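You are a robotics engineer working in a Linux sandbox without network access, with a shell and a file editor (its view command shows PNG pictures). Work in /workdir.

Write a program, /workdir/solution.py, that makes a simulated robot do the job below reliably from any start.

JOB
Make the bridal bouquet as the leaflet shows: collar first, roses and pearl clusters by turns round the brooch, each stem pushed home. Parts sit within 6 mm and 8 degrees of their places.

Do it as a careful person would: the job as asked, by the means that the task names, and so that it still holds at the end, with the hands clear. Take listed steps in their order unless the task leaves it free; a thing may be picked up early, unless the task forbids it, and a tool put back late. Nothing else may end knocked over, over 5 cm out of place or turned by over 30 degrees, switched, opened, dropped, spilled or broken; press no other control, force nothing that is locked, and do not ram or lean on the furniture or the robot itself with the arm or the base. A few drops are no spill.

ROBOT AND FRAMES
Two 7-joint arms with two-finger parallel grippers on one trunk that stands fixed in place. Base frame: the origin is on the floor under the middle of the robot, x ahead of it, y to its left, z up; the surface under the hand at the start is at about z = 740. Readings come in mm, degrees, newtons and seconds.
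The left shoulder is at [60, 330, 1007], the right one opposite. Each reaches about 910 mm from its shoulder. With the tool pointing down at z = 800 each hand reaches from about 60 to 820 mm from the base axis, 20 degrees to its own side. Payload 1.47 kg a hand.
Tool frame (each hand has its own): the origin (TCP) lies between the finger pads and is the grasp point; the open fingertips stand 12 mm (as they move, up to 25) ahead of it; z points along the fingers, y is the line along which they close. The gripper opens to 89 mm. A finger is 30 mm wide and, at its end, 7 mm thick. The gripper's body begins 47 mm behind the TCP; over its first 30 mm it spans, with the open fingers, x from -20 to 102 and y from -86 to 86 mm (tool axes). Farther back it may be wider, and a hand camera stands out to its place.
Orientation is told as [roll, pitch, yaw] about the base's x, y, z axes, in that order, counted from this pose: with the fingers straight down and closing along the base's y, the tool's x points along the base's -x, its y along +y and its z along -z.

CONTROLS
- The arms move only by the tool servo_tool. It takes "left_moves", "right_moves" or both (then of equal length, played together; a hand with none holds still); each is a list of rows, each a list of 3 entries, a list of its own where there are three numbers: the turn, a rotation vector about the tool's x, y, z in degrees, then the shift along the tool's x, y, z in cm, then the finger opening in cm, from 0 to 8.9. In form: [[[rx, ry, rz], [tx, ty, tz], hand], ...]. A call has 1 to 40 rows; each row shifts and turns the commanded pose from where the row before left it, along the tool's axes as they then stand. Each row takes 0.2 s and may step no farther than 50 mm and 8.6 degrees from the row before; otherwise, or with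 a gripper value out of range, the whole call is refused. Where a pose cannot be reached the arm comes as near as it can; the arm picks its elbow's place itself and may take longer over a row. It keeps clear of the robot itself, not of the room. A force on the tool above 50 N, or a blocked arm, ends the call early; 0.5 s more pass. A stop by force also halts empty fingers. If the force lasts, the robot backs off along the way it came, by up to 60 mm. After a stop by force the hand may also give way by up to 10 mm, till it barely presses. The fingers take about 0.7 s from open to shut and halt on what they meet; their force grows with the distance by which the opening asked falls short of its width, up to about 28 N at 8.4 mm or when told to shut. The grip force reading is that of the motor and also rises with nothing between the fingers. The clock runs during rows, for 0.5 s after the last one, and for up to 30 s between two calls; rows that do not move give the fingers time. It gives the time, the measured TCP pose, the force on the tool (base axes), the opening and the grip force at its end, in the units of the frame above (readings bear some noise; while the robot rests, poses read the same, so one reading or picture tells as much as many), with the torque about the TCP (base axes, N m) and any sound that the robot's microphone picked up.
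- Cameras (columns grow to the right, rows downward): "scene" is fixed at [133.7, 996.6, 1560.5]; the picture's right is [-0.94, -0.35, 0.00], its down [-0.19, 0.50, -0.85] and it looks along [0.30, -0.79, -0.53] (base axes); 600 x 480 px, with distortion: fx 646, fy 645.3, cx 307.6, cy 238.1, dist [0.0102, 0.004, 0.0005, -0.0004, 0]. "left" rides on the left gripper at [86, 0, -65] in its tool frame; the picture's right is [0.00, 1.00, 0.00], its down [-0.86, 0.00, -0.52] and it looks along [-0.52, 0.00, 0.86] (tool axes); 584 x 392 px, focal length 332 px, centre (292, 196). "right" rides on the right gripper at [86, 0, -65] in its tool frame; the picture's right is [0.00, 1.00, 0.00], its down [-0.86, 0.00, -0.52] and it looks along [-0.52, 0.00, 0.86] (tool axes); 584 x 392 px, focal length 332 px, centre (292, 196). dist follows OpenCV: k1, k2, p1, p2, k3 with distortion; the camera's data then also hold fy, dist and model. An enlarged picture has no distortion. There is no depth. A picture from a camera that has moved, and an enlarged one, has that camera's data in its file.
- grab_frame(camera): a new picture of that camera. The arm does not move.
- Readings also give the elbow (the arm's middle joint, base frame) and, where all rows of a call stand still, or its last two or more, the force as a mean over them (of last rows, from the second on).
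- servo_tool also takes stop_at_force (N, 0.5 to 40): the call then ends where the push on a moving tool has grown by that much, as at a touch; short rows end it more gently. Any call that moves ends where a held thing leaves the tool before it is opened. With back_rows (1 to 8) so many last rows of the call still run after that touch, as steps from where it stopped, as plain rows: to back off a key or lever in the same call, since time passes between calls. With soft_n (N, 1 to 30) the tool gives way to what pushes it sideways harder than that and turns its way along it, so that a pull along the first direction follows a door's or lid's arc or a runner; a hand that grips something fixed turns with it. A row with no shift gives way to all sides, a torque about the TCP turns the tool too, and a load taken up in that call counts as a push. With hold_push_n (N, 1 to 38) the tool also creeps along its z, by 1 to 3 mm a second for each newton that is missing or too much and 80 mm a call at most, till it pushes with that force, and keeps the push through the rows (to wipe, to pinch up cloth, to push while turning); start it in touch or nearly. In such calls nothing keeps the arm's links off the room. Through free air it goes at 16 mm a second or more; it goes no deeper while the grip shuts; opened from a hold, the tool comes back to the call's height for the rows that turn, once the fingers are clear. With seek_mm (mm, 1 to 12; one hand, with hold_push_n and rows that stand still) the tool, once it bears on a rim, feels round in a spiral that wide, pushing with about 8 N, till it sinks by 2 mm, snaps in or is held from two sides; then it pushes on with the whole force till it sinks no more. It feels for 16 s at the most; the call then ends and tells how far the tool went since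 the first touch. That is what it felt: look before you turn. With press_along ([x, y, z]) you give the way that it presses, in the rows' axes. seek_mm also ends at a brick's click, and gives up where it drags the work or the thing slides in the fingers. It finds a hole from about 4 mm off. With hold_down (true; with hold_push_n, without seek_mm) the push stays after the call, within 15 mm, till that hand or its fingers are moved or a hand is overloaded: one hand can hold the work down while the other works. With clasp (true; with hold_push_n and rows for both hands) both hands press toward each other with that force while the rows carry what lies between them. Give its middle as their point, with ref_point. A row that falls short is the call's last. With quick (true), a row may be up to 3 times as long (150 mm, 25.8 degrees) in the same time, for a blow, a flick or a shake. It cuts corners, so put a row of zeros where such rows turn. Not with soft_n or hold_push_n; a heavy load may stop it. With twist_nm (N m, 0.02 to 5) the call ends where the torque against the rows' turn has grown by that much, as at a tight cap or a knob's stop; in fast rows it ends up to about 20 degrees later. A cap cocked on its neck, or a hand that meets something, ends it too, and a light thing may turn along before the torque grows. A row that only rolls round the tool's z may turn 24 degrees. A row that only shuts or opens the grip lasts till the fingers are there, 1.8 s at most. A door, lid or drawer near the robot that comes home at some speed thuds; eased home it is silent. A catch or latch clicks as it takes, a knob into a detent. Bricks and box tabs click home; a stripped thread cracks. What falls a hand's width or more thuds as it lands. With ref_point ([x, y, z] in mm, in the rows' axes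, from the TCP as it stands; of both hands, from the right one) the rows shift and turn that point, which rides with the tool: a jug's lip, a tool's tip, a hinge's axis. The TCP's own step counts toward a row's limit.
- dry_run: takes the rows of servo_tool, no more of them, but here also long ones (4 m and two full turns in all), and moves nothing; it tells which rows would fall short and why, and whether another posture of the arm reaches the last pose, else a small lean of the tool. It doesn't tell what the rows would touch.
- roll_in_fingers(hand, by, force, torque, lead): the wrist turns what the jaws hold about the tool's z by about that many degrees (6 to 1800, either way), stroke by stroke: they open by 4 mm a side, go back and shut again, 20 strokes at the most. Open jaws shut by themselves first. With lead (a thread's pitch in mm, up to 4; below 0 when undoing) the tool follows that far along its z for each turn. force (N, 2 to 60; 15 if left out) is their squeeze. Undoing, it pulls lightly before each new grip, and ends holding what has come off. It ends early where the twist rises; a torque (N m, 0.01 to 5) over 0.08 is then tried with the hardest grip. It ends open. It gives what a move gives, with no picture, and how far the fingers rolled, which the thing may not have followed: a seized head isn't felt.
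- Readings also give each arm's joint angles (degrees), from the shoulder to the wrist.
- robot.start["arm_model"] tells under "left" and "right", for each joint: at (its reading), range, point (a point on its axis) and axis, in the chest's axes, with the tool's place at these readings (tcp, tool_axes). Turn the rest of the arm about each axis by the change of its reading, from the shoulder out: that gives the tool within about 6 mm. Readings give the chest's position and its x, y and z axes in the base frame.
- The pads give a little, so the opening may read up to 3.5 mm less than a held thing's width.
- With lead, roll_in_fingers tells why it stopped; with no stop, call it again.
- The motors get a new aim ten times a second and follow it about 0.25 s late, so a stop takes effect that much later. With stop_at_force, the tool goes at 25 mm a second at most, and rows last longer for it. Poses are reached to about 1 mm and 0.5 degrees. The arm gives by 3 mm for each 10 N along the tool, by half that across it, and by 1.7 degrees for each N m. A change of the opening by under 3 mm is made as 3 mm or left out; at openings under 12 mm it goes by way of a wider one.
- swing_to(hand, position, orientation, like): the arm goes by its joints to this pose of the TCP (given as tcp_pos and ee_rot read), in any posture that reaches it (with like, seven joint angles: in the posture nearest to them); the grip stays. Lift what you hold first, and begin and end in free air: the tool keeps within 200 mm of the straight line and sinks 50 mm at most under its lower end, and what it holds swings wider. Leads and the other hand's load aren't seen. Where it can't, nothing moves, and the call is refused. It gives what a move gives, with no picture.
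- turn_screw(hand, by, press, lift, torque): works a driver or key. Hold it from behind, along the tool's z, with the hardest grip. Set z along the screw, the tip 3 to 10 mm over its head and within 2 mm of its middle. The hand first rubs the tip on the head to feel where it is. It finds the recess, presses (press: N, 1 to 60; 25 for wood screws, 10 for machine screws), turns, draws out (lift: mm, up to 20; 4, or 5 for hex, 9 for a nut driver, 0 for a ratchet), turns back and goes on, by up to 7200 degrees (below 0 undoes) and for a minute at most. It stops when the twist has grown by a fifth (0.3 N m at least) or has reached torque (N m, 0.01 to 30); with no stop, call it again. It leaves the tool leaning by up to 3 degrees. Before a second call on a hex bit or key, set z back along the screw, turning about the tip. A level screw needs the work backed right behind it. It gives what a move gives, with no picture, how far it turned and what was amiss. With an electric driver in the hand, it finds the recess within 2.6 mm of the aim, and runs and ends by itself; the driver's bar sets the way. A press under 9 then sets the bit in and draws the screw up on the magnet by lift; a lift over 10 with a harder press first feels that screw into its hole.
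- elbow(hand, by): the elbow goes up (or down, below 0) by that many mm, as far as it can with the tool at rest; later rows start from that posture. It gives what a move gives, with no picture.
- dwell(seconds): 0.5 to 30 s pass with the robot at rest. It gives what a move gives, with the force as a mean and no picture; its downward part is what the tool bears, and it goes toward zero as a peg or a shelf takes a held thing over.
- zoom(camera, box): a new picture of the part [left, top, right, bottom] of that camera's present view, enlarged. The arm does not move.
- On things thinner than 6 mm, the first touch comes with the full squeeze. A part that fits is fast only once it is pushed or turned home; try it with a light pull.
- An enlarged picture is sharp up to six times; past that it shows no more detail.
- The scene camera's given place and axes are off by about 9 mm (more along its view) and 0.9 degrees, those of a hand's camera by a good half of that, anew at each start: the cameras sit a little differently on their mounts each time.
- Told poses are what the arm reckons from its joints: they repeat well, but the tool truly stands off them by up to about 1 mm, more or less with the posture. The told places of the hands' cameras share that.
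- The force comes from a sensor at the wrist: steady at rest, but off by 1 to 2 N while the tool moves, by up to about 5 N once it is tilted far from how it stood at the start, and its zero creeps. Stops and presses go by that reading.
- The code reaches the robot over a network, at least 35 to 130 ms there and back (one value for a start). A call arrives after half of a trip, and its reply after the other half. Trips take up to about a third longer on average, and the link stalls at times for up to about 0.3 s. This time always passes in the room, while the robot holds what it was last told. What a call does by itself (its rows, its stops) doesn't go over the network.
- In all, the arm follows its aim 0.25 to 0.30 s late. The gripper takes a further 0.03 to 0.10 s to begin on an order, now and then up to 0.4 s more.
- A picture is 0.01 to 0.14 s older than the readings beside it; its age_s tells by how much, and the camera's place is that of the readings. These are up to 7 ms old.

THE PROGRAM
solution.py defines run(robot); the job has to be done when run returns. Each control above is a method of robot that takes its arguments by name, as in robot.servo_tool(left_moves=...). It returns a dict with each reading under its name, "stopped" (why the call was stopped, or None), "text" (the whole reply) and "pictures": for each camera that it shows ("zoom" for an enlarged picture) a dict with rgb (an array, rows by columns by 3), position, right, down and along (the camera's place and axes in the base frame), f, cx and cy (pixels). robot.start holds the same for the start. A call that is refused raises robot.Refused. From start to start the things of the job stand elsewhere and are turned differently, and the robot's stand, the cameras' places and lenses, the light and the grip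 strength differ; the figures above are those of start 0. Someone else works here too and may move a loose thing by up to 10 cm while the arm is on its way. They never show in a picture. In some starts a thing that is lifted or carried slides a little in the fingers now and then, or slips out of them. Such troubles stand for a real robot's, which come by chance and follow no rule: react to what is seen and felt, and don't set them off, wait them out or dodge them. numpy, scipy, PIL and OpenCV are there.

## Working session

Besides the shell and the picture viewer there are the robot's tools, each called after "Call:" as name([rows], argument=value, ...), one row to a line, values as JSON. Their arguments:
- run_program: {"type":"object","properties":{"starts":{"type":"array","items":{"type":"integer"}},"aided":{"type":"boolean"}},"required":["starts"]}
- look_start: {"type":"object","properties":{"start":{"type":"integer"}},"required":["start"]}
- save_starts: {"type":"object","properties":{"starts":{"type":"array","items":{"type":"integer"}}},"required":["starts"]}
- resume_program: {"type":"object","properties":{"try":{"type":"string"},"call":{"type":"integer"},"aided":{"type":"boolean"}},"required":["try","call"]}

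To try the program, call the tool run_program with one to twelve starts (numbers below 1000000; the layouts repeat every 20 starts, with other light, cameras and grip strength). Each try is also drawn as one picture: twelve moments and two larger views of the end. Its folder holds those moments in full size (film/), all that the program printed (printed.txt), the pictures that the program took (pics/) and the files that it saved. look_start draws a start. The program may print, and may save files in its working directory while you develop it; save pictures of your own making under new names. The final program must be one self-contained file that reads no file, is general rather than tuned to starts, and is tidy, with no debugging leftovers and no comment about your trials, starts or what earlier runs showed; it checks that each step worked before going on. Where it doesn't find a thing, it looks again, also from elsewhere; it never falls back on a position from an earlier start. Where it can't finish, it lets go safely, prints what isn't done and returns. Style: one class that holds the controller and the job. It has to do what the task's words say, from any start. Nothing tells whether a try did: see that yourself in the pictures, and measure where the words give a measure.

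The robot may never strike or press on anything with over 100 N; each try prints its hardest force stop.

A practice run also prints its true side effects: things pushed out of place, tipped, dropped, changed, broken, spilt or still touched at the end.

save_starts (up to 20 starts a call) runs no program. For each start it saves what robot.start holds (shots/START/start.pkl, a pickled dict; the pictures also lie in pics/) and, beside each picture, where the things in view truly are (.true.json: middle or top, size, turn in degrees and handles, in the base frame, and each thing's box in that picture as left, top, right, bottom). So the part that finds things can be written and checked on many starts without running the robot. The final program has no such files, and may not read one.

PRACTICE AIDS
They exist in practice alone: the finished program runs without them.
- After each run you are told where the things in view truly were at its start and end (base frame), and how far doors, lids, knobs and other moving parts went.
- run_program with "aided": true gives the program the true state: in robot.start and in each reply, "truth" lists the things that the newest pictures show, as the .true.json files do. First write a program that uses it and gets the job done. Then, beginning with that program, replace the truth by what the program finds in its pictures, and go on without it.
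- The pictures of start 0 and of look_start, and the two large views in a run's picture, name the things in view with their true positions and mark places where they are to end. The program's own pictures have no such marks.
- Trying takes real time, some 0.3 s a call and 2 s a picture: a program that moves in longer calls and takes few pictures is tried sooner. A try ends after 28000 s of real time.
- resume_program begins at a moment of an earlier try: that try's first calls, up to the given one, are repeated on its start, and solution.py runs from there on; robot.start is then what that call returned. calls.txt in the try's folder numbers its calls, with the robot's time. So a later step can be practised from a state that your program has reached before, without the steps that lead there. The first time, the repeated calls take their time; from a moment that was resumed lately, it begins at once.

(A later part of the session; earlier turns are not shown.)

```bash
cd /workdir && cat src/g_ctl.py
```

```text
# ---------------------------------------------------------------- the robot at work

class Setback(Exception):
    """A step did not work; it can be tried again after a new look."""


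class NoWay(Setback):
    """The hand cannot get to where it is wanted."""


class Florist:
    """Drives the robot and does the job."""

    def __init__(self, robot):
        self.robot = robot
        self.reading = robot.start
        self.arms = {hand: read_arm(robot.start, hand) for hand in ("left", "right")}
        self.cameras = {hand: self.read_camera(hand) for hand in ("left", "right")}
        self.left_shift = None
        self.opening = WIDE_OPEN
        self.way_back = []
        self.holder = None
        self.collar = None
        self.collar_on = False
        self.stand = None
        self.loose = []
        self.placed = {}
        self.held = None
        self.picked_at = None
        self.stray_near = WORK_MIDDLE + 20 * UP
        self.setbacks = Counter()
        self.chance = np.random.default_rng(0)
        self.dump = [] #D

    # ------------------------------------------------------------ moving

    def pose(self, hand="right"):
        return np.array(self.reading[hand + "_tcp_pos"], float), orientation(*self.reading[hand + "_ee_rot"])

    def width(self):
        return self.reading["right_gripper_width"]

    def rows_through(self, poses, step, swing):
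        position, axes = self.pose()
        rows = []
        for target, target_axes in poses:
            shift = target - position
            rotation = Rotation.from_matrix(axes.T @ target_axes).as_rotvec(degrees=True)
            count = int(max(1, np.ceil(norm(shift) / step), np.ceil(norm(rotation) / swing)))
            for _ in range(count):
                rows.append([(rotation / count).tolist(), (axes.T @ shift / count / 10).tolist(), self.opening / 10])
                axes = axes @ turn(rotation / count)
            position = target
        return rows

    def move(self, poses, step=40.0, rest=0, **guard):
        """Goes through the poses in straight lines. Returns False if a guard ended the move."""
        rows = self.rows_through(poses + poses[-1:] * rest, step, 8.0)
        for first in range(0, len(rows), 40):
            self.reading = self.robot.servo_tool(right_moves=rows[first:first + 40], **guard)
            stopped = self.reading["stopped"] or ""
            if not guard and (stopped or "out of reach" in self.reading["text"]): self.log("TEXT", stopped, [l for l in self.reading["text"].split("\n") if "reach" in l], self.pose()[0], self.reading["right_joint angles"]) #D
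            if self.held and (self.width() < 0.7 * self.held.width or "left the tool" in stopped):
                self.held, self.loose = None, []
                self.stray_near = np.append(self.pose()[0][:2], TABLE_Z + 20)
                raise Setback("it slipped out of the fingers")
            if guard and "force" in stopped:
                return False
            if stopped:
                raise Setback(stopped)
            if "out of reach" in self.reading["text"]:
                raise NoWay("a pose was out of reach")
        return True

    def shift(self, offset, step=20.0, **options):
        position, axes = self.pose()
        return self.move([(position + offset, axes)], step, **options)

    def settle_at(self, position, axes, within=0.4):
        """Goes to a nearby pose and takes out what the readings show to be left over."""
        for _ in range(3):
            reached, reached_axes = self.pose()
            if norm(position - reached) < within and np.abs(axes - reached_axes).max() < within / 80:
                break
            self.move([(position, axes)], 10.0, rest=1)

    def press(self, way, force):
        """Pushes what is held along a way of the room, giving way to the sides."""
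        self.move([self.pose()], rest=4, hold_push_n=force, soft_n=3.0, press_along=(way @ self.pose()[1]).tolist())

    def set_fingers(self, opening):
        self.opening = float(min(opening, WIDE_OPEN))
        self.move([self.pose()])

    def raise_elbow(self):
        """The arm lets its elbow drift aside on long moves, while the plans are made with it up."""
        if abs(np.prod(np.sin(np.radians(self.reading["right_joint angles"][1:3])))) > 0.18:
            self.reading = self.robot.elbow(hand="right", by=200.0)

    def swing_left(self, position, pitch):
        """Swings the left hand to a place; it points straight down at a pitch of 0, and to the right at -90."""
        angles = [0.0, pitch, -90.0]
        joints, _ = inverse(self.arms["left"], position[None], orientation(*angles)[None])
        self.reading = self.robot.swing_to(hand="left", position=position.tolist(), orientation=angles, like=joints[0].tolist())

    def reach_left(self, distance, opening, **guard):
        """Moves the left hand along its fingers and sets their opening."""
        count = int(abs(distance) / 5) + 4
        self.reading = self.robot.servo_tool(left_moves=[[[0, 0, 0], [0, 0, distance / count / 10], opening / 10]] * count, **guard)

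    def park_left_hand(self):
        """Sets the left hand aside, with its camera looking level across the table."""
        self.swing_left(PARKING_PLACE, -55.0)

    # ------------------------------------------------------------ keeping clear

    def known_stems(self):
        return self.loose + list(self.placed.values())

    def room_distance(self, points, ignore=None):
        """How far each point is from the nearest thing that the robot knows of."""
        height = points[..., 2] - TABLE_Z
        distances, back = [height], []
        for stem in self.known_stems():
            back.append(stem.head[0] + 20)
            if stem is not ignore:
                distances.append(norm(points - stem.head) - KINDS[stem.kind].radius - 1)
                distances.append(segment_distance(points, stem.tip, stem.head) - 3)
        if self.stand:
            distances.append(box_distance(points, self.stand.centre, self.stand.axes, self.stand.half_size))
            back.append(self.stand.centre[0] + np.abs(self.stand.axes[0]) @ self.stand.half_size)
        if self.collar is not None and self.collar is not ignore:
            distances.append(cylinder_distance(points, self.collar[:3] - 2 * UP, collar_axis(self.collar), COLLAR_RADIUS, 11))
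        if self.holder:
            for radius, low, high in ((HOLDER_FOOT_RADIUS, -HOLDER_HEIGHT, -72), (18, -72, 0), (32, -4, 12), (24, 12, SOCKET_MOUTH)):
                distances.append(cylinder_distance(points, self.holder.centre + (low + high) / 2 * UP, UP, radius, (high - low) / 2))
            # The leaflet leans back somewhere behind the work; all of that space is left alone.
            slope = 0.9 * (max(back + [self.holder.centre[0] + HOLDER_FOOT_RADIUS]) + 15 + 0.5 * height - points[..., 0])
            distances.append(np.max([slope, height - 270, self.holder.centre[1] - 150 - points[..., 1]], 0))
        return np.min(distances, 0)

    def robot_distance(self, points):
        """How far each point is from the left arm and from the right arm's own base."""
        tcp, _, joints, _ = forward(self.arms["left"], np.array([self.reading["left_joint angles"]]))
        chain = [joints[0, 0] - 270 * UP, *joints[0, [0, 2, 3, 4, 6]], tcp[0]]
        shoulder = self.arms["right"].points[0]
        links = list(zip(chain, chain[1:])) + [(shoulder - 270 * UP, shoulder)]
        return np.min([segment_distance(points, a, b) for a, b in links], 0) - 95

    def clearance(self, positions, orientations, opening=None, ignore=None):
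        """For rows of poses: the least gap between the hand and anything else.

        Without an opening it is the hand as it is now, with what it holds.
        """
        balls = hand_balls(opening or max(self.width(), self.opening))
        if self.held and not opening:
            balls = np.vstack([balls, part_balls(self.held)])
        points = positions[:, None] + balls[:, :3] @ orientations.transpose(0, 2, 1)
        large = balls[:, 3] > 20
        return np.minimum((self.room_distance(points, ignore) - balls[:, 3]).min(1),
                          (self.robot_distance(points[:, large]) - balls[large, 3]).min(1))

    def arm_cost(self, positions, orientations):
        """For rows of poses: how strained the arm is, infinite where its forearm has no room; and its joint angles."""
        joints, miss = inverse(self.arms["right"], positions, orientations)
        _, _, points, axes = forward(self.arms["right"], joints)
        gap = self.room_distance(points[:, 4:5] + FOREARM @ axes[:, 4:6]).min(1) - FOREARM_RADIUS
        return posture_cost(joints, miss) + np.where(gap > 0, 2 * np.exp(-gap / 15), np.inf), joints

    def working_cost(self, positions, orientations, openings, ignore, *ways_out):
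        """For rows of poses at which the fingers work: how strained they are and how tight, also on the ways out."""
        cost = self.arm_cost(positions, orientations)[0]
        rows = np.nonzero(np.isfinite(cost))[0]
        gap = np.min([self.clearance(positions[rows], orientations[rows], opening, ignore) for opening in openings], 0)
        cost[rows[gap < 0.5]] = np.inf
        rows, gap = rows[gap >= 0.5], gap[gap >= 0.5]
        for way in ways_out:
            cost[rows] += self.arm_cost(positions[rows] + way[rows], orientations[rows])[0]
            for share in (0.4, 1):
                gap = np.minimum(gap, self.clearance(positions[rows] + share * way[rows], orientations[rows], max(openings), ignore))
        cost[rows] += np.where(gap > 0.5, 2.5 * np.exp(-gap / 4), np.inf)
        return cost

    def route_to(self, position, axes):
        """A way to the pose over the top of things, turning as the joints would; None if there is none."""
        start, start_axes = self.pose()
        ends, ends_axes = np.array([start, position]), np.array([start_axes, axes])
        joints, _ = inverse(self.arms["right"], ends, ends_axes)
        joints[0, 6] += 360 * np.round((self.reading["right_joint angles"][6] - joints[0, 6]) / 360)
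        count = int(max(np.abs(joints[1] - joints[0]).max() / 6.5, norm(position - start) / 35)) + 1
        shares = np.arange(count + 1)[:, None] / count
        turning = forward(self.arms["right"], joints[0] + shares * (joints[1] - joints[0]))[1]
        turning[0], turning[-1] = start_axes, axes
        wanted = min(20.0, self.clearance(ends, ends_axes).min() - 3)
        for level in ends[:, 2].min() + np.array([0, 30, 60, 100, 150, 200, 260]):
            raised = np.column_stack([ends[:, :2], np.maximum(ends[:, 2], level)])
            across = raised[0] + shares * (raised[1] - raised[0])
            uprights = np.linspace(ends, raised, 6).reshape(-1, 3)
            if (self.clearance(across, turning).min() > max(wanted, 15.0)
                    and self.clearance(uprights, np.tile(ends_axes, (6, 1, 1))).min() > wanted):
                way = list(zip(across, turning))
                way = way[:1] + way if level > start[2] else way[1:]
                return way + [way[-1], (position, axes)] if level > position[2] else way
        return None

    def in_reach(self, poses):
        thinned = poses[::-int(np.ceil(len(poses) / 38))][::-1]
        return "fall short" not in self.robot.dry_run(right_moves=self.rows_through(thinned, 1e4, 1e4))["text"]

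    def visit(self, positions, orientations, cost=0.0, onward=None):
        """Goes to the best of the poses offered and tells which it was.

        onward holds, for each of them, a position that has to be in reach from there as well.
        """
        self.raise_elbow()
        strain, joints = self.arm_cost(positions, orientations)
        turning = np.abs(joints - self.reading["right_joint angles"])[:, 4:].sum(1)
        gap = self.clearance(positions, orientations)
        cost = cost + strain + turning / 400 + np.where(gap > 1, np.maximum(25 - gap, 0) / 50, np.inf)
        # After a setback the same step is tried in another way.
        cost += 0.3 * self.setbacks[len(self.parts_left())] * self.chance.random(len(cost))
        choices = [index for index in np.argsort(cost)[:20] if np.isfinite(cost[index])]
        while choices:
            for index in choices:
                way = self.route_to(positions[index], orientations[index])
                if way and self.in_reach(way + ([] if onward is None else [(onward[index], orientations[index])])):
                    self.way_back = way[::-1] + [self.pose()]
                    self.move(way, rest=1)
                    return index
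            if not self.back_out():
                break
        raise NoWay("no way leads to the pose that is needed")

    def back_out(self):
        """Leaves a cramped place by the way the hand came, as far as that is still clear. Tells if it did."""
        way, self.way_back = [self.pose()] + self.way_back, []
        gaps = self.clearance(*map(np.array, zip(*way)))
        steps = np.argmin(np.append(gaps > min(gaps[0] - 5, 10), False))
        self.log("backing out", steps, len(way)) #D
        return steps > 1 and self.move(way[:steps], rest=1)

    # ------------------------------------------------------------ looking

    def read_camera(self, hand):
        """A hand's camera in its tool frame, with the correction of its mount that is found later."""
        if hand not in self.reading["pictures"]: self.reading = {**self.reading, "pictures": self.robot.grab_frame(camera=hand)["pictures"]} #D
        shot = self.reading["pictures"][hand]
        return Record(**vars(in_tool_frame(read_view(shot), *self.pose(hand))), gains=colour_gains(shot["rgb"]), fix=np.zeros(6))

    def picture(self, hand="right", target=None, field=None):
        """A picture from a hand's camera, enlarged to be field mm high at the target if that is given."""
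        camera, (position, axes) = self.cameras[hand], self.pose(hand)
        if field is None:
            shot = self.robot.grab_frame(camera=hand)["pictures"][hand]
        else:
            whole, target = corrected(camera, camera.fix), (target - position) @ axes
            size = np.array(camera.rgb.shape[1::-1])
            half = size / 2 * np.clip(field * pixels_per_mm(whole, target) / size[1], 1 / 6, 0.98)
            middle = np.clip(project(whole, target), half, size - half)
            box = np.round([*(middle - half), *(middle + half)]).astype(int).tolist()
            shot = self.robot.zoom(camera=hand, box=box)["pictures"]["zoom"]
        view = Record(**{**vars(read_view(shot)), "position": position + axes @ camera.position, "gains": camera.gains})
        self.dump.append(Record(time=self.reading["time_s"], hand=hand, view=corrected(view, camera.fix), pose=self.pose(), held=self.held, holder=self.holder, placed=dict(self.placed), loose=list(self.loose), stand=self.stand, by=[f.name for f in __import__("traceback").extract_stack()[-5:-1]], field=field)) #D
        return corrected(view, camera.fix)

    def look_at(self, target, heading, tilt, distance, field=None):
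        """A picture of the target, looking towards about that heading (None for any) and so far from straight down."""
        camera = self.cameras["right"]
        sight = SIGHT_PAST_LOAD if self.held else camera.axes[:, 2]
        asides = (0, -20, 20, -45, 45) if heading is not None else range(0, 360, 30) if tilt else (0,)
        bouquet = [np.append(self.holder.centre + 35 * UP, 105)] if self.collar_on else []
        positions, orientations, cost = [], [], []
        for aside, (steeper, farther) in product(asides, ((0, 0), (10, 0), (-10, 0), (0, 60), (25, 80), (-25, 30))):
            bearing = (heading or 0) + aside
            line = -direction(bearing + 180, tilt - steeper)
            options = orientations_aiming(sight, line)
            options = options[options[:, 2, 2] < -0.5]
            positions.append(target - (distance + farther) * line - options @ camera.position)
            orientations.append(options)
            if heading is None:
                askew = 2 + 2 * options[:, 2, 2]
            else:
                askew = abs(aside) / 40 + 1 + unit(options[:, :, 0] * [1, 1, 0]) @ direction(bearing, 90)
            blind = hidden(target - distance * line, target, bouquet)[0]
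            cost.append(askew + abs(steeper) / 15 + farther / 100 + 3 * blind)
        self.visit(np.vstack(positions), np.vstack(orientations), np.concatenate(cost))
        return self.picture("right", target, field)
```

```bash
cd /workdir && cat src/h_job.py
```

```text
    def overviews(self, expected):
        """Pictures from afar, each with the place it is aimed at: first the expected place, then all round it."""
        spacing = 100 if self.held and self.held.kind == "collar" else 200
        for forward_step, side_step in ((0, 0), (0, -1), (0, 1), (0.6, 0), (-0.6, 0), (0.6, -1), (0.6, 1), (-0.6, -1), (-0.6, 1)):
            place = expected + spacing * np.array([forward_step, side_step, 0])
            with suppress(NoWay):
                yield self.look_at(place, None, 15, 360), place

    # ------------------------------------------------------------ the holder

    def take_holder(self, view, near, reach):
        """Fits the holder in a close picture and keeps the result if it is good."""
        before = self.holder or Record(centre=near, yaw=0.0)
        holder = find_sockets(view, near, reach, before.yaw + np.arange(-30, 30, 3.0))
        self.log("holder", holder.centre, holder.yaw, holder.score, holder.centre - before.centre) #D
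        if holder.score < LEAST_SOCKETS_SCORE:
            return False
        self.holder = holder
        if self.collar_on:
            self.collar = np.append(holder.centre + SEATED_COLLAR, np.zeros(3))
        self.placed = {socket: seated_stem(holder, socket, stem.kind, DROOP) for socket, stem in self.placed.items()}
        return True

    def search_holder(self):
        expected = self.holder.centre if self.holder else WORK_MIDDLE + HOLDER_HEIGHT * UP
        for view, place in self.overviews(expected):
            if self.collar_on:
                guesses = [ring - SEATED_COLLAR for ring in cream_rings(view, place + SEATED_COLLAR, 200)]
            else:
                guesses = holder_bodies(view, place, 200)
            for guess in guesses:
                if self.take_holder(self.picture("right", guess + 30 * UP, 90), guess, 14):
                    return
        raise Setback("the holder is nowhere to be seen")

    def locate_holder(self):
        """Finds the holder to within a millimetre from close by."""
        for _ in range(2):
            if self.holder:
                tilt, distance = (28, 160) if self.held and not self.collar_on else (0, 220)
                if self.take_holder(self.look_at(self.holder.centre + 30 * UP, None, tilt, distance, 70), self.holder.centre, 10):
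                    return
            self.search_holder()
        raise Setback("the holder could not be made out from close by")

    # ------------------------------------------------------------ gripping

    def close_on(self, position, held, width, deeper=0.0):
        """Goes in from where the open hand waits, and grips something of about that width."""
        start, axes = self.pose()
        if self.move([(position + deeper * axes[:, 2], axes)], 4.0, stop_at_force=6.0) and not deeper:
            self.settle_at(position, axes, 1.0)
        self.log("went in", (self.pose()[0] - position) @ axes, self.reading["right_wrist_force"]) #D
        if (self.pose()[0] - position) @ axes[:, 2] > -3:
            opening = self.opening
            self.set_fingers(0.0)
            self.log("gripped", held.kind, self.width(), self.reading["right_wrist_force"]) #D
            if max(width - 7, 0.8) < self.width() < width + 7:
                self.held, self.picked_at = Record(**vars(held), width=self.width()), (position, axes)
                return
            self.set_fingers(opening)
        self.move([(start, axes)], 20.0)
        raise Setback(f"the {held.kind} was not where the fingers went for it")

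    def let_go(self, opening):
        """Sets the fingers to that opening and draws them back along their length."""
        self.held = None
        self.set_fingers(opening)
        self.shift(-50 * self.pose()[1][:, 2], 15.0)

    def clear_spot(self):
        """A point just over bare table, to the right of the holder and no nearer to the edge than the stand."""
        middle = np.array([self.stand.centre[0] + 90, self.holder.centre[1] - 260, TABLE_Z + 20])
        view = self.look_at(middle, None, 10, 400)
        light = tints(view, 2)[1]
        spots, around = grid(middle, 105, 15), grid(np.zeros(3), 100, 10)
        places = spots[:, None] + around
        taken = sample(light - np.median(light), project(view, places - 20 * UP), -1.0) < -0.55
        taken |= self.room_distance(places) < 19
        return spots[np.argmin(taken @ np.exp(-(norm(around) / 70) ** 2) + 0.02 * norm(spots - WORK_MIDDLE))]

    def set_down(self):
        """Sets the collar back where it was taken from, or lays a stem on a clear piece of the table."""
        if self.held.kind == "collar":
            positions, orientations = (part[None] for part in self.picked_at)
            cost = 0.0
        else:
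            self.stray_near = self.clear_spot()
            self.log("spot", self.stray_near) #D
            axes = direction(np.arange(0, 360, 45), [[76], [62]]).reshape(-1, 3)
            tips = np.append(self.stray_near[:2], TABLE_Z + 3) - 36 * axes * [1, 1, 0]
            positions, orientations = poses_for([(self.held, make_stem(self.held.kind, *pair)) for pair in zip(tips, axes)])
            sinking = np.maximum(-self.clearance(positions, orientations), 0)
            cost = 2 * orientations[:, 2, 2] + 3 * np.repeat(axes[:, 2], SPINS) + sinking / 10
        self.visit(positions + 45 * UP, orientations, cost, positions)
        self.shift(-55 * UP, 4.0, stop_at_force=2.5)
        self.log("set down", self.pose()[0], self.reading["right_ee_rot"], self.reading["right_wrist_force"]) #D
        self.let_go(12.0 if self.opening else self.width() + 14)
        self.loose = []

    # ------------------------------------------------------------ the collar

    def search_collar(self):
        expected = WORK_MIDDLE + [0, -250, 0] if self.collar is None else self.collar[:3]
        for view, place in self.overviews(np.append(expected[:2], TABLE_Z + BEAD_RISE + 8)):
            for guess in cream_rings(view, place, 240):
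                close = self.picture("right", guess, 170)
                found = find_collar(close, guess, 30)
                self.collar = np.append(found.pose[:3], np.zeros(3)) if found else overturned_collar(close, guess)
                if self.collar is not None:
                    return
        raise Setback("the collar is nowhere to be seen")

    def pick_overturned_collar(self):
        """Lifts the collar, which lies upside down, by spreading the fingers in its hole."""
        collar = overturned_collar(self.look_at(self.collar[:3], None, 0, 230, 170), self.collar[:3])
        if collar is None:
            raise Setback("the collar is no longer where it was")
        self.set_fingers(12.0)
        grips = np.tile(collar[:3] + 19 * UP, (SPINS, 1))
        orientations = orientations_aiming(UP, -UP)
        cost = self.working_cost(grips, orientations, (35,), self.collar, np.tile(55 * UP, (SPINS, 1)))
        best = self.visit(grips + 55 * UP, orientations, cost, grips)
        self.settle_at(grips[best] + 55 * UP, orientations[best])
        self.shift(-80 * UP, 4.0, stop_at_force=4.0)
        self.log("in hole", self.pose()[0] - grips[best], self.reading["right_wrist_force"]) #D
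        self.shift(1.5 * UP)
        self.set_fingers(38.0)
        self.collar, self.picked_at = None, self.pose()
        self.shift(50 * UP, 12.0)
        lifted = overturned_collar(self.picture(), self.pose()[0] - 17 * UP)
        self.log("lifted", lifted is not None and lifted[:3] - self.pose()[0]) #D
        if lifted is None:
            self.shift(-45 * UP, 4.0, stop_at_force=4.0)
            self.let_go(12.0)
            raise Setback("the collar did not come up with the fingers")
        self.held = Record(kind="collar", centre=17 * UP, axis=UP, width=self.width())

    def seat_overturned_collar(self):
        """Passes the overturned collar to the left hand, which takes it by the hub and sets it on the holder."""
        self.visit(np.tile(HANDOVER_PLACE, (SPINS, 1)), orientations_aiming(UP, LEFT))
        self.log("handover", self.pose()[0], self.reading["right_joint angles"]) #D
        self.swing_left(self.pose()[0] + (17 + 17 + 50) * LEFT, -90.0)
        self.reach_left(50.0, HUB_WIDTH + 20, stop_at_force=4.0)
        self.reach_left(0.0, 0.0)
        self.log("left grip", self.reading["left_gripper_width"], self.reading["left_wrist_force"], self.reading["left_joint angles"]) #D
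        self.picture(); self.picture("left") #D
        try:
            if abs(self.reading["left_gripper_width"] - HUB_WIDTH) > 5:
                raise Setback("the left hand did not get hold of the hub")
            self.let_go(12.0)
            self.shift(-250 * LEFT, 40.0)
            self.swing_left(self.holder.centre + SEATED_COLLAR + (17 + 150) * UP, 0.0)
            self.reach_left(155.0, 0.0, stop_at_force=5.0)
            self.log("left touch", self.pose("left")[0] - self.holder.centre - SEATED_COLLAR, self.reading["left_joint angles"]) #D
            self.reach_left(0.0, 0.0, hold_push_n=8.0, soft_n=3.0)
            self.log("left pressed", self.pose("left")[0] - self.holder.centre - SEATED_COLLAR) #D
            self.picture(); self.picture("left") #D
        finally:
            self.reach_left(0.0, HUB_WIDTH + 20)
            self.reach_left(-150.0, WIDE_OPEN)
            self.park_left_hand()

    def study_collar(self):
        """Looks at the collar from four sides, which gives both its pose and the error of the camera's mount."""
        sightings = []
        for heading, tilt in ((-50, 35), (-130, -12), (150, 35), (90, -5)):
            view = self.look_at(self.collar[:3], heading, tilt, 225, 190)
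            found = find_collar(view, self.collar[:3], 30)
            if not found:
                raise Setback("the collar is no longer where it was")
            sightings.append((view, found.pixels))
        fix, collar, misfit = calibrate(sightings, self.collar)
        self.log("calibration", fix, collar, misfit) #D
        if misfit > 0.6:
            raise Setback("the collar moved while it was being measured")
        self.cameras["right"].fix += fix
        self.collar = collar

    def pick_collar(self):
        """Grips the collar by its hub, along its own axis or, where the arm is cramped, leaning a little."""
        self.set_fingers(HUB_WIDTH + 13)
        axis = collar_axis(self.collar)
        orientations = np.vstack([orientations_aiming(-turn([0, lean, 0]) @ UP, axis) for lean in (0, 12, -12)])
        leaning = np.repeat([0, 1, 1], SPINS)
        grips = self.collar[:3] + np.outer(15.5 + 3 * leaning, axis)
        before = grips - 55 * orientations[:, :, 2]
        cost = self.arm_cost(grips, orientations)[0] + 2 * np.abs(orientations[:, 2, 1]) + leaning
        best = self.visit(before, orientations, cost, grips)
        grip, axes = grips[best], orientations[best]
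        self.settle_at(before[best], axes)
        found = find_collar(self.picture(), self.collar[:3], 9, enough=9)
        if not found or norm(found.pose[:3] - self.collar[:3]) > 4:
            raise Setback("the collar is no longer where it was")
        self.log("collar before grip", found.pose - self.collar, len(found.pixels), leaning[best], self.reading["right_joint angles"]) #D
        self.close_on(grip, Record(kind="collar", centre=(self.collar[:3] - grip) @ axes, axis=axis @ axes), HUB_WIDTH)
        self.collar = None
        self.shift(50 * UP, 12.0)

    def measure_held_collar(self):
        """Finds how the collar sits in the hand, which has to hold it about level."""
        position, axes = self.pose()
        found = find_collar(self.picture(), position + axes @ self.held.centre, 12, enough=9)
        if not found:
            raise Setback("the held collar could not be made out")
        self.held.centre, self.held.axis = (found.pose[:3] - position) @ axes, collar_axis(found.pose) @ axes
        self.log("held collar", self.held.centre, self.held.axis, len(found.pixels)) #D

    def seat_collar(self):
        """Lowers the held collar over the sockets onto the holder's ledge."""
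        rise = 50.0
        seat = self.holder.centre + SEATED_COLLAR
        orientations = orientations_aiming(self.held.axis, UP)
        seats = seat - orientations @ self.held.centre
        self.visit(seats + rise * UP, orientations, onward=seats)
        self.measure_held_collar()
        axes = self.pose()[1]
        axes = turn(np.degrees(np.cross(axes @ self.held.axis, UP))) @ axes
        seated = seat - axes @ self.held.centre
        self.settle_at(seated + rise * UP, axes)
        start = self.pose()
        touched = not self.shift(-(rise + 7) * UP, 3.0, stop_at_force=6.0)
        self.log("collar touch", touched, self.pose()[0] - seated, self.reading["right_wrist_force"]) #D
        if touched and self.pose()[0][2] - seated[2] < 27:
            self.press(-UP, 10.0)
        self.log("collar pressed", self.pose()[0] - seated, self.reading["right_wrist_force"]) #D
        if not touched or abs(self.pose()[0][2] - seated[2]) > 4:
            self.move([start], 10.0)
            raise Setback("the collar did not come down on its ledge")
        self.let_go(self.width() + 16)

    def check_collar(self):
        self.collar_on = True
        self.locate_holder()
        seat = self.holder.centre + SEATED_COLLAR
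        found = find_collar(self.picture("right", seat, 170), seat, 9, tilt=4.0)
        self.log("collar check", found and found.pose - np.append(seat, [0, 0, 0])) #D
        if not found or norm(found.pose[:3] - seat) > 5 or angle_between(collar_axis(found.pose), UP) > 7:
            self.collar_on = False
            raise Setback("the collar does not sit on the holder")
        # The beads tell the holder's height, as the arm reckons it, better than the sockets do.
        self.holder.centre[2] += found.pose[2] - seat[2]

    def fit_collar(self):
        if not self.held:
            self.set_fingers(WIDE_OPEN)
            self.search_holder()
            self.search_collar()
            if self.setbacks:
                self.survey(ORDER[0])
            if collar_axis(self.collar)[2] > 0:
                self.study_collar()
                self.pick_collar()
            else:
                self.pick_overturned_collar()
        self.maybe_drop(0) #D
        self.locate_holder()
        self.maybe_drop(1) #D
        if self.held.axis[2] < 0:
            self.seat_collar()
        else:
            self.seat_overturned_collar()
        self.check_collar()
        if STOP: self.setbacks[7] = 99 #D

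    # ------------------------------------------------------------ the stems

    def stems_around(self, place, distance, field):
        """Looks at a place from three sides and adds the stems there to those that are known."""
        views = [self.look_at(place, heading, 40, distance, field) for heading in (60, 15, -30)]
        stand = find_stand(views, np.append(self.stand.centre[:2], TABLE_Z + STAND_HEIGHT), 170)
        if stand and norm(stand.centre[:2] - place[:2]) < 60:
< truncated lines 274-309 >
...""
        if kind == "brooch":
            return [MIDDLE_SOCKET]
        return [socket for socket in range(6) if socket not in self.placed
                and all((stem.kind == kind) == ((socket - other) % 2 == 0)
                        for other, stem in self.placed.items() if other != MIDDLE_SOCKET)]

    def seating_options(self, grips):
        """For each way to hold a stem, a row of: tool positions and orientations that seat it, costs, sockets."""
        kind = grips[0].kind
        sockets = self.free_sockets(kind)
        positions, orientations = poses_for(product(grips, [seated_stem(self.holder, socket, kind) for socket in sockets]))
        sockets = np.tile(np.repeat(sockets, SPINS), len(grips))
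        outward = socket_axes(self.holder.yaw)[sockets]
        cost = np.full(len(positions), np.inf)
        upright = orientations[:, 2, 2] < -0.35
        cost[upright] = self.working_cost(positions[upright], orientations[upright], (2 * KINDS[kind].radius + 9,), None,
                                          -50 * orientations[upright, :, 2], APPROACH * outward[upright])
        mouths = self.holder.centre + SOCKET_MOUTH * outward
        eyes = positions + APPROACH * outward + orientations @ self.cameras["right"].position
        cost += 0.3 * hidden(eyes, mouths, head_balls(self.placed.values(), 5))
        return [part.reshape(len(grips), -1, *part.shape[1:]) for part in (positions, orientations, cost, sockets)]

    def grip_stem(self, stem, grips):
        """Takes a stem with the best of the grips offered and lifts it. Returns False if there is room for none."""
        usable = np.nonzero(np.isfinite(grips.cost))[0]
        if len(usable) == 0:
            return False
        positions, orientations = poses_for([(grips.stems[index], stem) for index in usable])
        upright = orientations[:, 2, 2] < -0.5
        positions, orientations, chosen = positions[upright], orientations[upright], np.repeat(usable, SPINS)[upright]
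        back = -50 * orientations[:, :, 2]
        cost = grips.cost[chosen] + self.working_cost(positions, orientations, (grips.width, grips.width + 14), stem, back)
        others = [other for other in self.loose if other is not stem]
        eyes = positions + back + orientations @ self.cameras["right"].position
        cost += 2.0 * hidden(eyes, stem.tip + 35 * stem.axis, head_balls(others, 3))
        self.log("pick options", stem.kind, stem.head, grips.width, np.isfinite(cost).sum(), cost.min(initial=99)) #D
        if not np.isfinite(cost).any():
            return False
        self.set_fingers(grips.width + 14)
        best = self.visit(positions + back, orientations, cost, positions)
        self.settle_at(positions[best] + back[best], orientations[best])
        self.log("grip", grips.stems[chosen[best]].head, -grips.stems[chosen[best]].axis, cost[best], self.reading["right_ee_rot"]) #D
        view = with_signs(self.picture("right", stem.head - 20 * stem.axis, 130), stem.head)
        offsets = grid(np.zeros(3), 3, 0.5)
        scores = stem_scores([view], stem.kind, stem.tip + offsets, stem.axis[None], stem.sunk) - 0.02 * norm(offsets)
        self.log("before grip", scores.max(), offsets[scores.argmax()]) #D
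        # Unless the grip succeeds, all the loose stems have to be looked for again.
        self.loose = []
        if scores.max() < LEAST_STEM_SCORE:
            raise Setback(f"the {stem.kind} is no longer where it was")
        self.close_on(positions[best] + offsets[scores.argmax()], grips.stems[chosen[best]], grips.width, grips.deeper)
        self.loose = others
        self.shift(40 * UP, 10.0)
        return True

    def pick_stem(self, kind):
        """Grips a stem by its head in a way that also lets the hand set it into a free socket.

        One that lies too cramped for that is first taken by its shaft and laid down in the open.
        """
        grips = head_grips(kind)
        grips.cost += self.seating_options(grips.stems)[2].min(1)
        for _ in range(2):
            if not any(stem.kind == kind for stem in self.loose):
                self.survey(kind)
            for stem in sorted(self.loose, key=lambda stem: (stem.sunk, stem.head[1])):
                if stem.kind == kind and self.grip_stem(stem, grips):
                    return
                if stem.kind == kind and not stem.sunk and self.grip_stem(stem, shaft_grips(kind)):
                    self.set_down()
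                    break
        self.loose = []
        raise Setback(f"no {kind} lies so that it can be gripped")

    def shaft_picture(self, hand):
        """An enlarged picture of the held stem, with the camera's place given in the right tool's frame."""
        position, axes = self.pose()
        return in_tool_frame(self.picture(hand, position + axes @ (self.held.tip + 20 * self.held.axis), 110), position, axes)

    def measure_held_stem(self):
        """Shows the held stem to the left camera from as many sides as it takes to know where its tip is."""
        held = self.held
        line = unit(self.pose("left")[0] + self.pose("left")[1] @ self.cameras["left"].position - INSPECTION_PLACE)
        side = unit(np.cross(np.cross(held.axis, [0, 1, 0]), held.axis))
        shift, shift_doubt = (np.zeros(3), 8.0) if self.left_shift is None else (self.left_shift, 0.3)
        own, others = [], []
        for spin, lean in ((0, 0), (180, 0), (180, 35), (180, -35), (50, 0), (0, 35), (0, -35)):
            orientations = orientations_aiming(turn(spin * held.axis) @ side, line)
            orientations = orientations[orientations[:, 2, 2] < -0.45]
            try:
                self.visit(INSPECTION_PLACE - orientations @ (held.tip + 15 * held.axis), orientations,
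                           5 * orientations[:, :, 2] @ direction(0, lean))
            except NoWay:
                continue
            first = self.shaft_picture("right")
            self.shift(25 * line, 13.0, rest=1)
            mine = sight_shaft([first, self.shaft_picture("right")], held, 40.0)
            other = sight_shaft([self.shaft_picture("left")], held, 40.0)
            own += [mine] if mine else []
            others += [(other, self.pose()[1])] if other else []
            fit = fit_held_stem(held, own, others, shift, shift_doubt)
            self.log("held stem", spin, len(own), len(others), fit.stem.tip, fit.stem.head, fit.shift, fit.misfit, fit.doubt) #D
            if fit.misfit > 2.5:
                self.left_shift = None
                raise Setback(f"the views of the held {held.kind} do not agree")
            if fit.doubt < 0.7:
                self.held, self.left_shift = Record(**vars(fit.stem), width=held.width), fit.shift
                return
        raise Setback(f"the held {held.kind} could not be made out")

    def approach_socket(self):
        """Brings the held stem before a free socket. Returns the socket and the tool's pose with the stem at home."""
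        positions, orientations, cost, sockets = (part[0] for part in self.seating_options([self.held]))
        if not np.isfinite(cost).any():
            self.set_down()
            raise Setback("it cannot be set in as it is held")
        before = positions + APPROACH * socket_axes(self.holder.yaw)[sockets]
        best = self.visit(before, orientations, cost, positions)
        self.log("socket", sockets[best], cost[best], self.reading["right_ee_rot"], self.reading["right_joint angles"]) #D
        position, axes = self.pose()
        balls = np.vstack([hand_balls(self.width()), part_balls(self.held)])
        balls = [np.append(position + axes @ ball[:3], ball[3]) for ball in balls if ball[2] > -30]
        balls = np.vstack(balls + [part_balls(stem) for stem in self.placed.values()])
        offset, score = mouths_offset(self.picture("right", self.holder.centre + 30 * UP, 70), self.holder, balls)
        self.log("mouths", offset, score) #D
        self.log("beads", np.sum(np.abs(bead_misses(self.collar, (v := self.picture()), red_beads(v, self.collar[:3]))[:, 0]) < 2.5)) #D
        if score > LEAST_SOCKETS_SCORE:
            positions[best] += offset
        elif not collar_in_place(self.picture(), self.collar):
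            self.log("collar not in place") #D
            known = self.holder
            self.locate_holder()
            if norm(self.holder.centre - known.centre) > 2.5 or abs(self.holder.yaw - known.yaw) > 2:
                raise Setback("the holder was moved")
            self.visit(before[[best]], orientations[[best]])
        return int(sockets[best]), positions[best], orientations[best]

    def tip_pictures(self):
        """A list with a picture of the held stem, or an empty one if the stems in the bouquet would mislead."""
        position, axes = self.pose()
        eye = position + axes @ self.cameras["right"].position
        ends = position + (self.held.tip + np.outer([-6, 0, 6], self.held.axis)) @ axes.T
        balls = [ball + [0, 0, 0, 4] for stem in self.placed.values() for ball in part_balls(stem)[2:]]
        return [] if hidden(eye, eye + 2 * (ends - eye), balls).any() else [self.shaft_picture("right")]

    def seat_stem(self):
        """Sets the held stem into a free socket and pushes it home."""
        held, gap = self.held, 15.0
        socket, home, axes = self.approach_socket()
        outward = socket_axes(self.holder.yaw)[socket]
        self.maybe_drop(2) #D
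        views = self.tip_pictures()
        self.settle_at(home + (SOCKET_DEPTH + gap) * outward, axes)
        views += self.tip_pictures()
        sighting = views and sight_shaft(views, held, 5.0)
        self.log("slide check", len(views), sighting and sighting_misses(sighting, held)) #D
        if sighting and norm(sighting_misses(sighting, held)[[0, 2]]) > 2.2:
            raise Setback(f"the {held.kind} slid in the fingers")

        def short_by():
            return (self.pose()[0] - home) @ outward

        start = self.pose()
        touched = not self.shift(-(gap + SOCKET_DEPTH + 10) * outward, 2.5, stop_at_force=5.0)
        self.log("stem touch", touched, short_by(), self.reading["right_wrist_force"]) #D
        if touched and short_by() < SOCKET_DEPTH - 1:
            self.press(-outward, 12.0)
        self.log("stem pressed", short_by(), self.pose()[0] - home, self.reading["right_wrist_force"]) #D
        if not touched or not -9 < short_by() < 5:
            self.left_shift = None
            self.move([start], 10.0)
            raise Setback(f"the {held.kind} did not go home in its socket")
        self.placed[socket] = seated_stem(self.holder, socket, held.kind, DROOP)
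        self.let_go(self.width() + 9)

    def check_bouquet(self):
        """Looks which stems are in their sockets: from above, and from the sides too if that leaves a doubt."""
        def seen_in(socket, kind, views):
            stem = seated_stem(self.holder, socket, kind, DROOP)
            tips = stem.tip + np.outer(np.arange(-4.0, 5), stem.axis)
            return stem_scores(views, kind, tips, stem.axis[None], stem.sunk).max()

        self.set_fingers(WIDE_OPEN)
        if MIDDLE_SOCKET not in self.placed:
            self.locate_holder()
        middle = self.holder.centre + 60 * UP
        unseen = dict(self.placed)
        for heading, tilt in ((None, 0), (60, 35), (-60, 35), (0, 35)):
            if unseen and (tilt or MIDDLE_SOCKET not in self.placed):
                view = with_signs(self.look_at(middle, heading, tilt, 220 - 30, 190), middle)
                self.log("  check", tilt, {socket: round(float(seen_in(socket, stem.kind, [view])), 2) for socket, stem in self.placed.items()}) #D
                unseen = {socket: stem for socket, stem in unseen.items() if seen_in(socket, stem.kind, [view]) < LEAST_STEM_SCORE}
        for socket in unseen:
            del self.placed[socket]
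            self.loose = []
        if unseen:
            raise Setback("a stem is not in its socket")

    def set_stem(self, kind):
        if self.held and self.held.width < 2 * STEM_WIDTH:
            self.set_down()
        if not self.held:
            self.pick_stem(kind)
        self.maybe_drop(0) #D
        self.measure_held_stem()
        self.maybe_drop(1) #D
        self.seat_stem()
        self.check_bouquet()

    # ------------------------------------------------------------ the job

    def parts_left(self):
        parts = ([] if self.collar_on else ["collar"]) + ORDER
        for stem in self.placed.values():
            parts.remove(stem.kind)
        return parts

    def withdraw(self):
        """Sets down whatever is still in the hand and lifts the hand well clear of the work."""
        for _ in range(3):
            try:
                if self.held:
                    self.set_down()
                self.look_at(WORK_MIDDLE, None, 15, 420)
                return
            except (Setback, self.robot.Refused) as setback:
                print(f"Setback while withdrawing: {setback}.")

    def make_bouquet(self):
        if self.reading["time_s"] > 1: self.resumed() #D
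        else: #D
            pass #D
        self.park_left_hand()
        while self.parts_left() and self.setbacks[len(self.parts_left())] < TRIES_PER_PART:
            part = self.held.kind if self.held else self.parts_left()[0]
            try:
                if part == "collar":
                    self.fit_collar()
                else:
                    self.set_stem(part)
            except (Setback, self.robot.Refused) as setback:
                self.setbacks[len(self.parts_left())] += 1
                print(f"Setback with the {part}: {setback}.")
                self.log("SETBACK", part, setback) #D
        self.withdraw()
        __import__("pickle").dump(self.dump, open("dump.pkl", "wb")) #D
        print("Not done: " + ", ".join(self.parts_left()) + "." if self.parts_left() else "The bouquet is made.")

    def resumed(self): #D
        self.setbacks[8] += 1 #D
        self.opening = self.width() #D

    def maybe_drop(self, where): #D
        if not hasattr(self, "drops"): #D
            rng = np.random.default_rng(int(self.robot.start["pictures"]["scene"]["rgb"].sum())) #D
            self.drops = {(int(n), int(rng.integers(3 if n < 8 else 2))) for n in rng.choice(np.arange(1, 9), DROPS, replace=False)} #D
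        if (len(self.parts_left()), where) in self.drops: #D
            self.drops.remove((len(self.parts_left()), where)) #D
            print("TEST DROP", self.held.kind, where) #D
            self.log("TEST DROP", self.held.kind, where) #D
            self.robot.servo_tool(right_moves=[[[0, 0, 0], [0, 0, 0], min(8.9, self.width() / 10 + 1.2)]] * 3) #D
            self.set_fingers(0.0) #D
            self.set_fingers(0.0) #D

    def log(self, *things): #D
        print(f"{self.reading['time_s']:.0f}", *[np.round(thing, 2).tolist() if isinstance(thing, (np.ndarray, float)) else thing for thing in things], file=open("log.txt", "a")) #D


def run(robot):
    Florist(robot).make_bouquet()
```

```bash
cd /workdir && sed -n 268,312p src/h_job.py; cat src/d_collar.py; cat dev/t36.py; cat dev/ed.py; cat dev/lib.py; cat dev/t35.py
```

```text
    def stems_around(self, place, distance, field):
        """Looks at a place from three sides and adds the stems there to those that are known."""
        views = [self.look_at(place, heading, 40, distance, field) for heading in (60, 15, -30)]
        stand = find_stand(views, np.append(self.stand.centre[:2], TABLE_Z + STAND_HEIGHT), 170)
        if stand and norm(stand.centre[:2] - place[:2]) < 60:
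            self.stand = stand
        found = find_stems(views, place, self.stand, self.known_stems())
        for stem in found: self.log("  stem", stem.kind, stem.head, stem.axis, stem.score) #D
        self.loose += found

    def survey(self, kind):
        """Finds the stand and the loose stems anew, and searches on till all of that kind are accounted for."""
        def missing():
            return sum(stem.kind == kind for stem in self.known_stems()) < ORDER.count(kind)

        self.set_fingers(WIDE_OPEN)
        expected = self.stand.centre if self.stand else WORK_MIDDLE + [0, 230, 0]
        for view, place in self.overviews(np.append(expected[:2], TABLE_Z + STAND_HEIGHT)):
            self.stand = find_stand([view], place, 300)
            if self.stand:
                break
        else:
            raise Setback("the stand is nowhere to be seen")
        self.loose = []
        self.stems_around(self.stand.centre + 30 * UP, 370, 310)
        if missing():
            tried = []
            for view, place in self.overviews(self.stray_near):
                for spot in stray_spots(view, place, self.known_stems()):
                    self.log("stray spot", spot) #D
                    if missing() and self.room_distance(spot + 30 * UP) > -25 and all(norm(spot - other) > 40 for other in tried):
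                        tried.append(spot)
                        with suppress(NoWay):
                            self.stems_around(spot, 340, 260)
                if not missing():
                    break
        if not any(stem.kind == kind for stem in self.loose):
            raise Setback(f"no {kind} is to be seen")

    def free_sockets(self, kind):
        """The sockets that the next stem of this kind may go into: roses and pearl clusters take turns."""
        if kind == "brooch":
            return [MIDDLE_SOCKET]
        return [socket for socket in range(6) if socket not in self.placed


# ---------------------------------------------------------------- the collar
# Its pose is a row: x, y, z, tilt about x, tilt about y, and the bearing of a bead.

def collar_axis(collar):
    return turn([collar[3], collar[4], 0.0])[:, 2]


def red_beads(view, near):
    """The pixels of the small red spots in a picture; near tells how far away they are."""
    size = BEAD_SIZE * pixels_per_mm(view, near)
    red, green, _ = tints(view, 0.18 * size)
    spots = cv2.morphologyEx(red - green, cv2.MORPH_TOPHAT, disc(2 * size + 2))
    _, labels, stats, _ = cv2.connectedComponentsWithStats((spots > 0.09).astype(np.uint8))
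    rows, columns = np.nonzero(labels)
    spot, strength = labels[rows, columns], np.minimum(spots[rows, columns], 0.25) - 0.085
    total, across, down = (np.bincount(spot, strength * factor, len(stats)) for factor in (1, columns, rows))
    extent, area = stats[:, 2:4].max(1), stats[:, 4]
    good = (total > 0.02 * size ** 2) & (extent < 2 * size + 2) & (area > 0.45 * extent ** 2)
    return np.column_stack([across[good], down[good]]) / total[good, None]


def bead_bearings(collar, view, pixels):
    """Each spot's distance from the collar's axis and its bearing, in the plane of the beads."""
    axes = turn([collar[3], collar[4], 0.0])
    x, y, _ = ((on_plane(view, pixels, collar[:3], axes[:, 2]) - collar[:3]) @ axes).T
    return np.hypot(x, y), np.degrees(np.arctan2(y, x))


def bead_misses(collar, view, pixels):
    """How far each spot lies from the nearest bead: outwards, and along the ring."""
    radius, bearing = bead_bearings(collar, view, pixels)
    pitch = 360 / BEAD_COUNT
    return np.column_stack([radius - BEAD_RING,
                            BEAD_RING * np.radians((bearing - collar[5] + pitch / 2) % pitch - pitch / 2)])


def with_bead_bearing(collar, sightings):
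    bearings = np.concatenate([bead_bearings(collar, view, pixels)[1] for view, pixels in sightings])
    return np.append(collar[:5], np.angle(np.exp(1j * BEAD_COUNT * np.radians(bearings)).sum(), deg=True) / BEAD_COUNT)


def cream_rings(view, near, reach):
    """The likeliest places of the collar in a picture taken from afar."""
    red, green, blue = tints(view, 3 * pixels_per_mm(view, near))
    cream = np.minimum(red - blue, 0.25) + 0.1 * red
    centres = grid(near, reach, 6.0)
    hole, frill, outside = (sample(cream, project(view, centres[:, None] + circle(0, UP, radius, 20)), np.nan)
                            for radius in (8, 48, 88))
    frill, hole, outside = np.sort(frill)[:, 7], hole.mean(1), np.sort(outside)[:, 11]
    return peaks(centres, np.nan_to_num(frill - np.maximum(hole, outside)), 60, 3)


def find_collar(view, near, reach, tilt=10.0, enough=14):
    """The collar within reach of a place and the pixels of its beads, or None. It may lean by about tilt."""
    pixels = red_beads(view, near)
    spots = on_plane(view, pixels, near)
    centres = grid(near, reach, 3.0)
    votes = sum((np.exp(-0.5 * ((norm(centres - spot) - BEAD_RING) / 3) ** 2) for spot in spots), np.zeros(len(centres)))
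    best = None
    for centre in peaks(centres, votes, 25, 2):
        ring = pixels[np.abs(norm(spots - centre) - BEAD_RING) < 11]
        if len(ring) < enough:
            continue
        expected = np.array([*centre, 0, 0, 0])
        doubt = np.array([50, 50, 2 * tilt, 2 * tilt, 2 * tilt, 1e3])
        for lean in ((0, 0), (1, 1), (1, -1), (-1, 1), (-1, -1)):
            collar = expected + tilt * np.array([0, 0, 0, *lean, 0])
            for parts in (1, 2):
                collar = least_squares(
                    lambda c: np.append(bead_misses(c, view, ring)[:, :parts], 0.5 * (c - expected) / doubt),
                    with_bead_bearing(collar, [(view, ring)]), loss="cauchy", f_scale=2.0 / parts ** 2, max_nfev=25).x
            misses = norm(bead_misses(collar, view, ring))
            score = np.sum(np.exp(-misses ** 2))
            if np.sum(misses < 1.2) >= enough and (best is None or score > best.score):
                best = Record(pose=collar, pixels=ring[misses < 1.2], score=score)
    return best


def overturned_collar(view, near):
    """The pose of a collar that lies upside down, with no beads to be seen, near a place; or None."""
    shape = outline([(BEAD_RISE * UP, UP, HOLE_RADIUS), (-6 * UP, UP, COLLAR_RADIUS - 1.5)], 48)
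    centres = np.vstack([grid(near + raised * UP, 30, 1.5) for raised in (-10, 0, 10)])
    scores = edge_meter(view, near, 1.2)(shape, centres)
    centre = centres[scores.argmax()]
    beads = norm(on_plane(view, red_beads(view, near), centre) - centre) < COLLAR_RADIUS
    return np.append(centre, [180, 0, 0]) if scores.max() > 0.25 and beads.sum() < 5 else None


def collar_in_place(view, collar):
    """Whether a close picture shows a good part of the ring of beads where it is expected."""
    return np.sum(np.abs(bead_misses(collar, view, red_beads(view, collar[:3]))[:, 0]) < 2.5) >= 7


def calibrate(sightings, collar):
    """From views of the collar from all sides: the error of the camera's mount, the collar, the misfit."""
    doubt = np.array([6, 6, 8, 0.6, 0.6, 0.6])

    def misses(unknown, parts):
        seen = [bead_misses(unknown[6:], corrected(view, unknown[:6]), pixels)[:, :parts] for view, pixels in sightings]
        return np.append(np.vstack(seen), 1.5 * unknown[:6] / doubt)

    unknown = least_squares(misses, np.append(np.zeros(6), collar), args=(1,)).x
    unknown[6:] = with_bead_bearing(unknown[6:], [(corrected(view, unknown[:6]), pixels) for view, pixels in sightings])
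    fit = least_squares(misses, unknown, args=(2,), loss="soft_l1")
    return fit.x[:6], fit.x[6:], np.std(fit.fun)
exec(open('/workdir/dev/lib.py').read())
import json
st=pickle.load(open('/workdir/shots/1/start.pkl','rb')); arm=read_arm(st,'left')
for p,a in (([450,44,1120],(0,-102,-90)),([450,44,1120],(0,-90,-90)),([450,44,1120],(0,-115,-90))):
    print(inverse(arm,np.array([p],float),orientation(*a)[None]))
for n in range(20):
    t=json.load(open(glob.glob(f'/workdir/shots/{n}/pics/*scene*.true.json')[0]))['things']
    h=[x['centre'] for x in t if 'holder' in x['name']]
    if not h: continue
    o=orientation(0,-25,-50); p=np.array([h[0][0],h[0][1],841.3])-21*o[:,2]
    j,m=inverse(arm,np.array([p,p+110*UP]),np.array([o,o])); print(n,h[0][:2],j[1],m)
def sub(f,a,b):
    f={'a':'src/a_head.py','b':'src/b_geom.py','c':'src/c_vision.py','d':'src/d_collar.py','e':'src/e_holder.py','f':'src/f_stems.py','g':'src/g_ctl.py','h':'src/h_job.py'}[f]
    s=open('/workdir/'+f).read(); assert s.count(a)==1,(f,a,s.count(a)); open('/workdir/'+f,'w').write(s.replace(a,b))
import glob,pickle,time,sys
for _f in sorted(glob.glob('/workdir/src/[a-f]_*.py')): exec(compile(open(_f).read(),_f,'exec'))
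np.set_printoptions(precision=2,suppress=True,linewidth=180)
RUNS=sorted(glob.glob('/workdir/runs/00[89]_start*'),key=lambda r:int(r.split('start')[1]))
def load(r): return {k:Record(**v,gains=colour_gains(cv2.imread(r+'/pics/000_right.png')[:,:,::-1])) for k,v in pickle.load(open(r+'/views.pkl','rb')).items()}
def truth(v,name): return [t for t in v.truth if t['name']==name]
def mont(ims,out,cols=3):
    ims=list(ims)
    while len(ims)%cols: ims.append(np.zeros_like(ims[0]))
    cv2.imwrite('/workdir/pics/'+out,np.vstack([np.hstack(ims[i:i+cols]) for i in range(0,len(ims),cols)])[:,:,::-1])
def dots(im,px,col=(0,255,0),r=1):
    for q in np.reshape(px,(-1,2)): cv2.circle(im,(int(round(q[0])),int(round(q[1]))),r,col,1 if r>1 else -1)
    return im
def dump(run,by=None):
    d=pickle.load(open(glob.glob('/workdir/runs/'+run+'/dump.pkl')[0],'rb'))
    return [x for x in d if by is None or by in x.by]
exec(open('/workdir/dev/lib.py').read())
ims=[cv2.resize(x.view.rgb,None,fx=.6,fy=.6) for x in dump(sys.argv[1],'seat_overturned_collar')[:6]]
mont(ims[::2]+ims[1::2],'t35.png',3)
```

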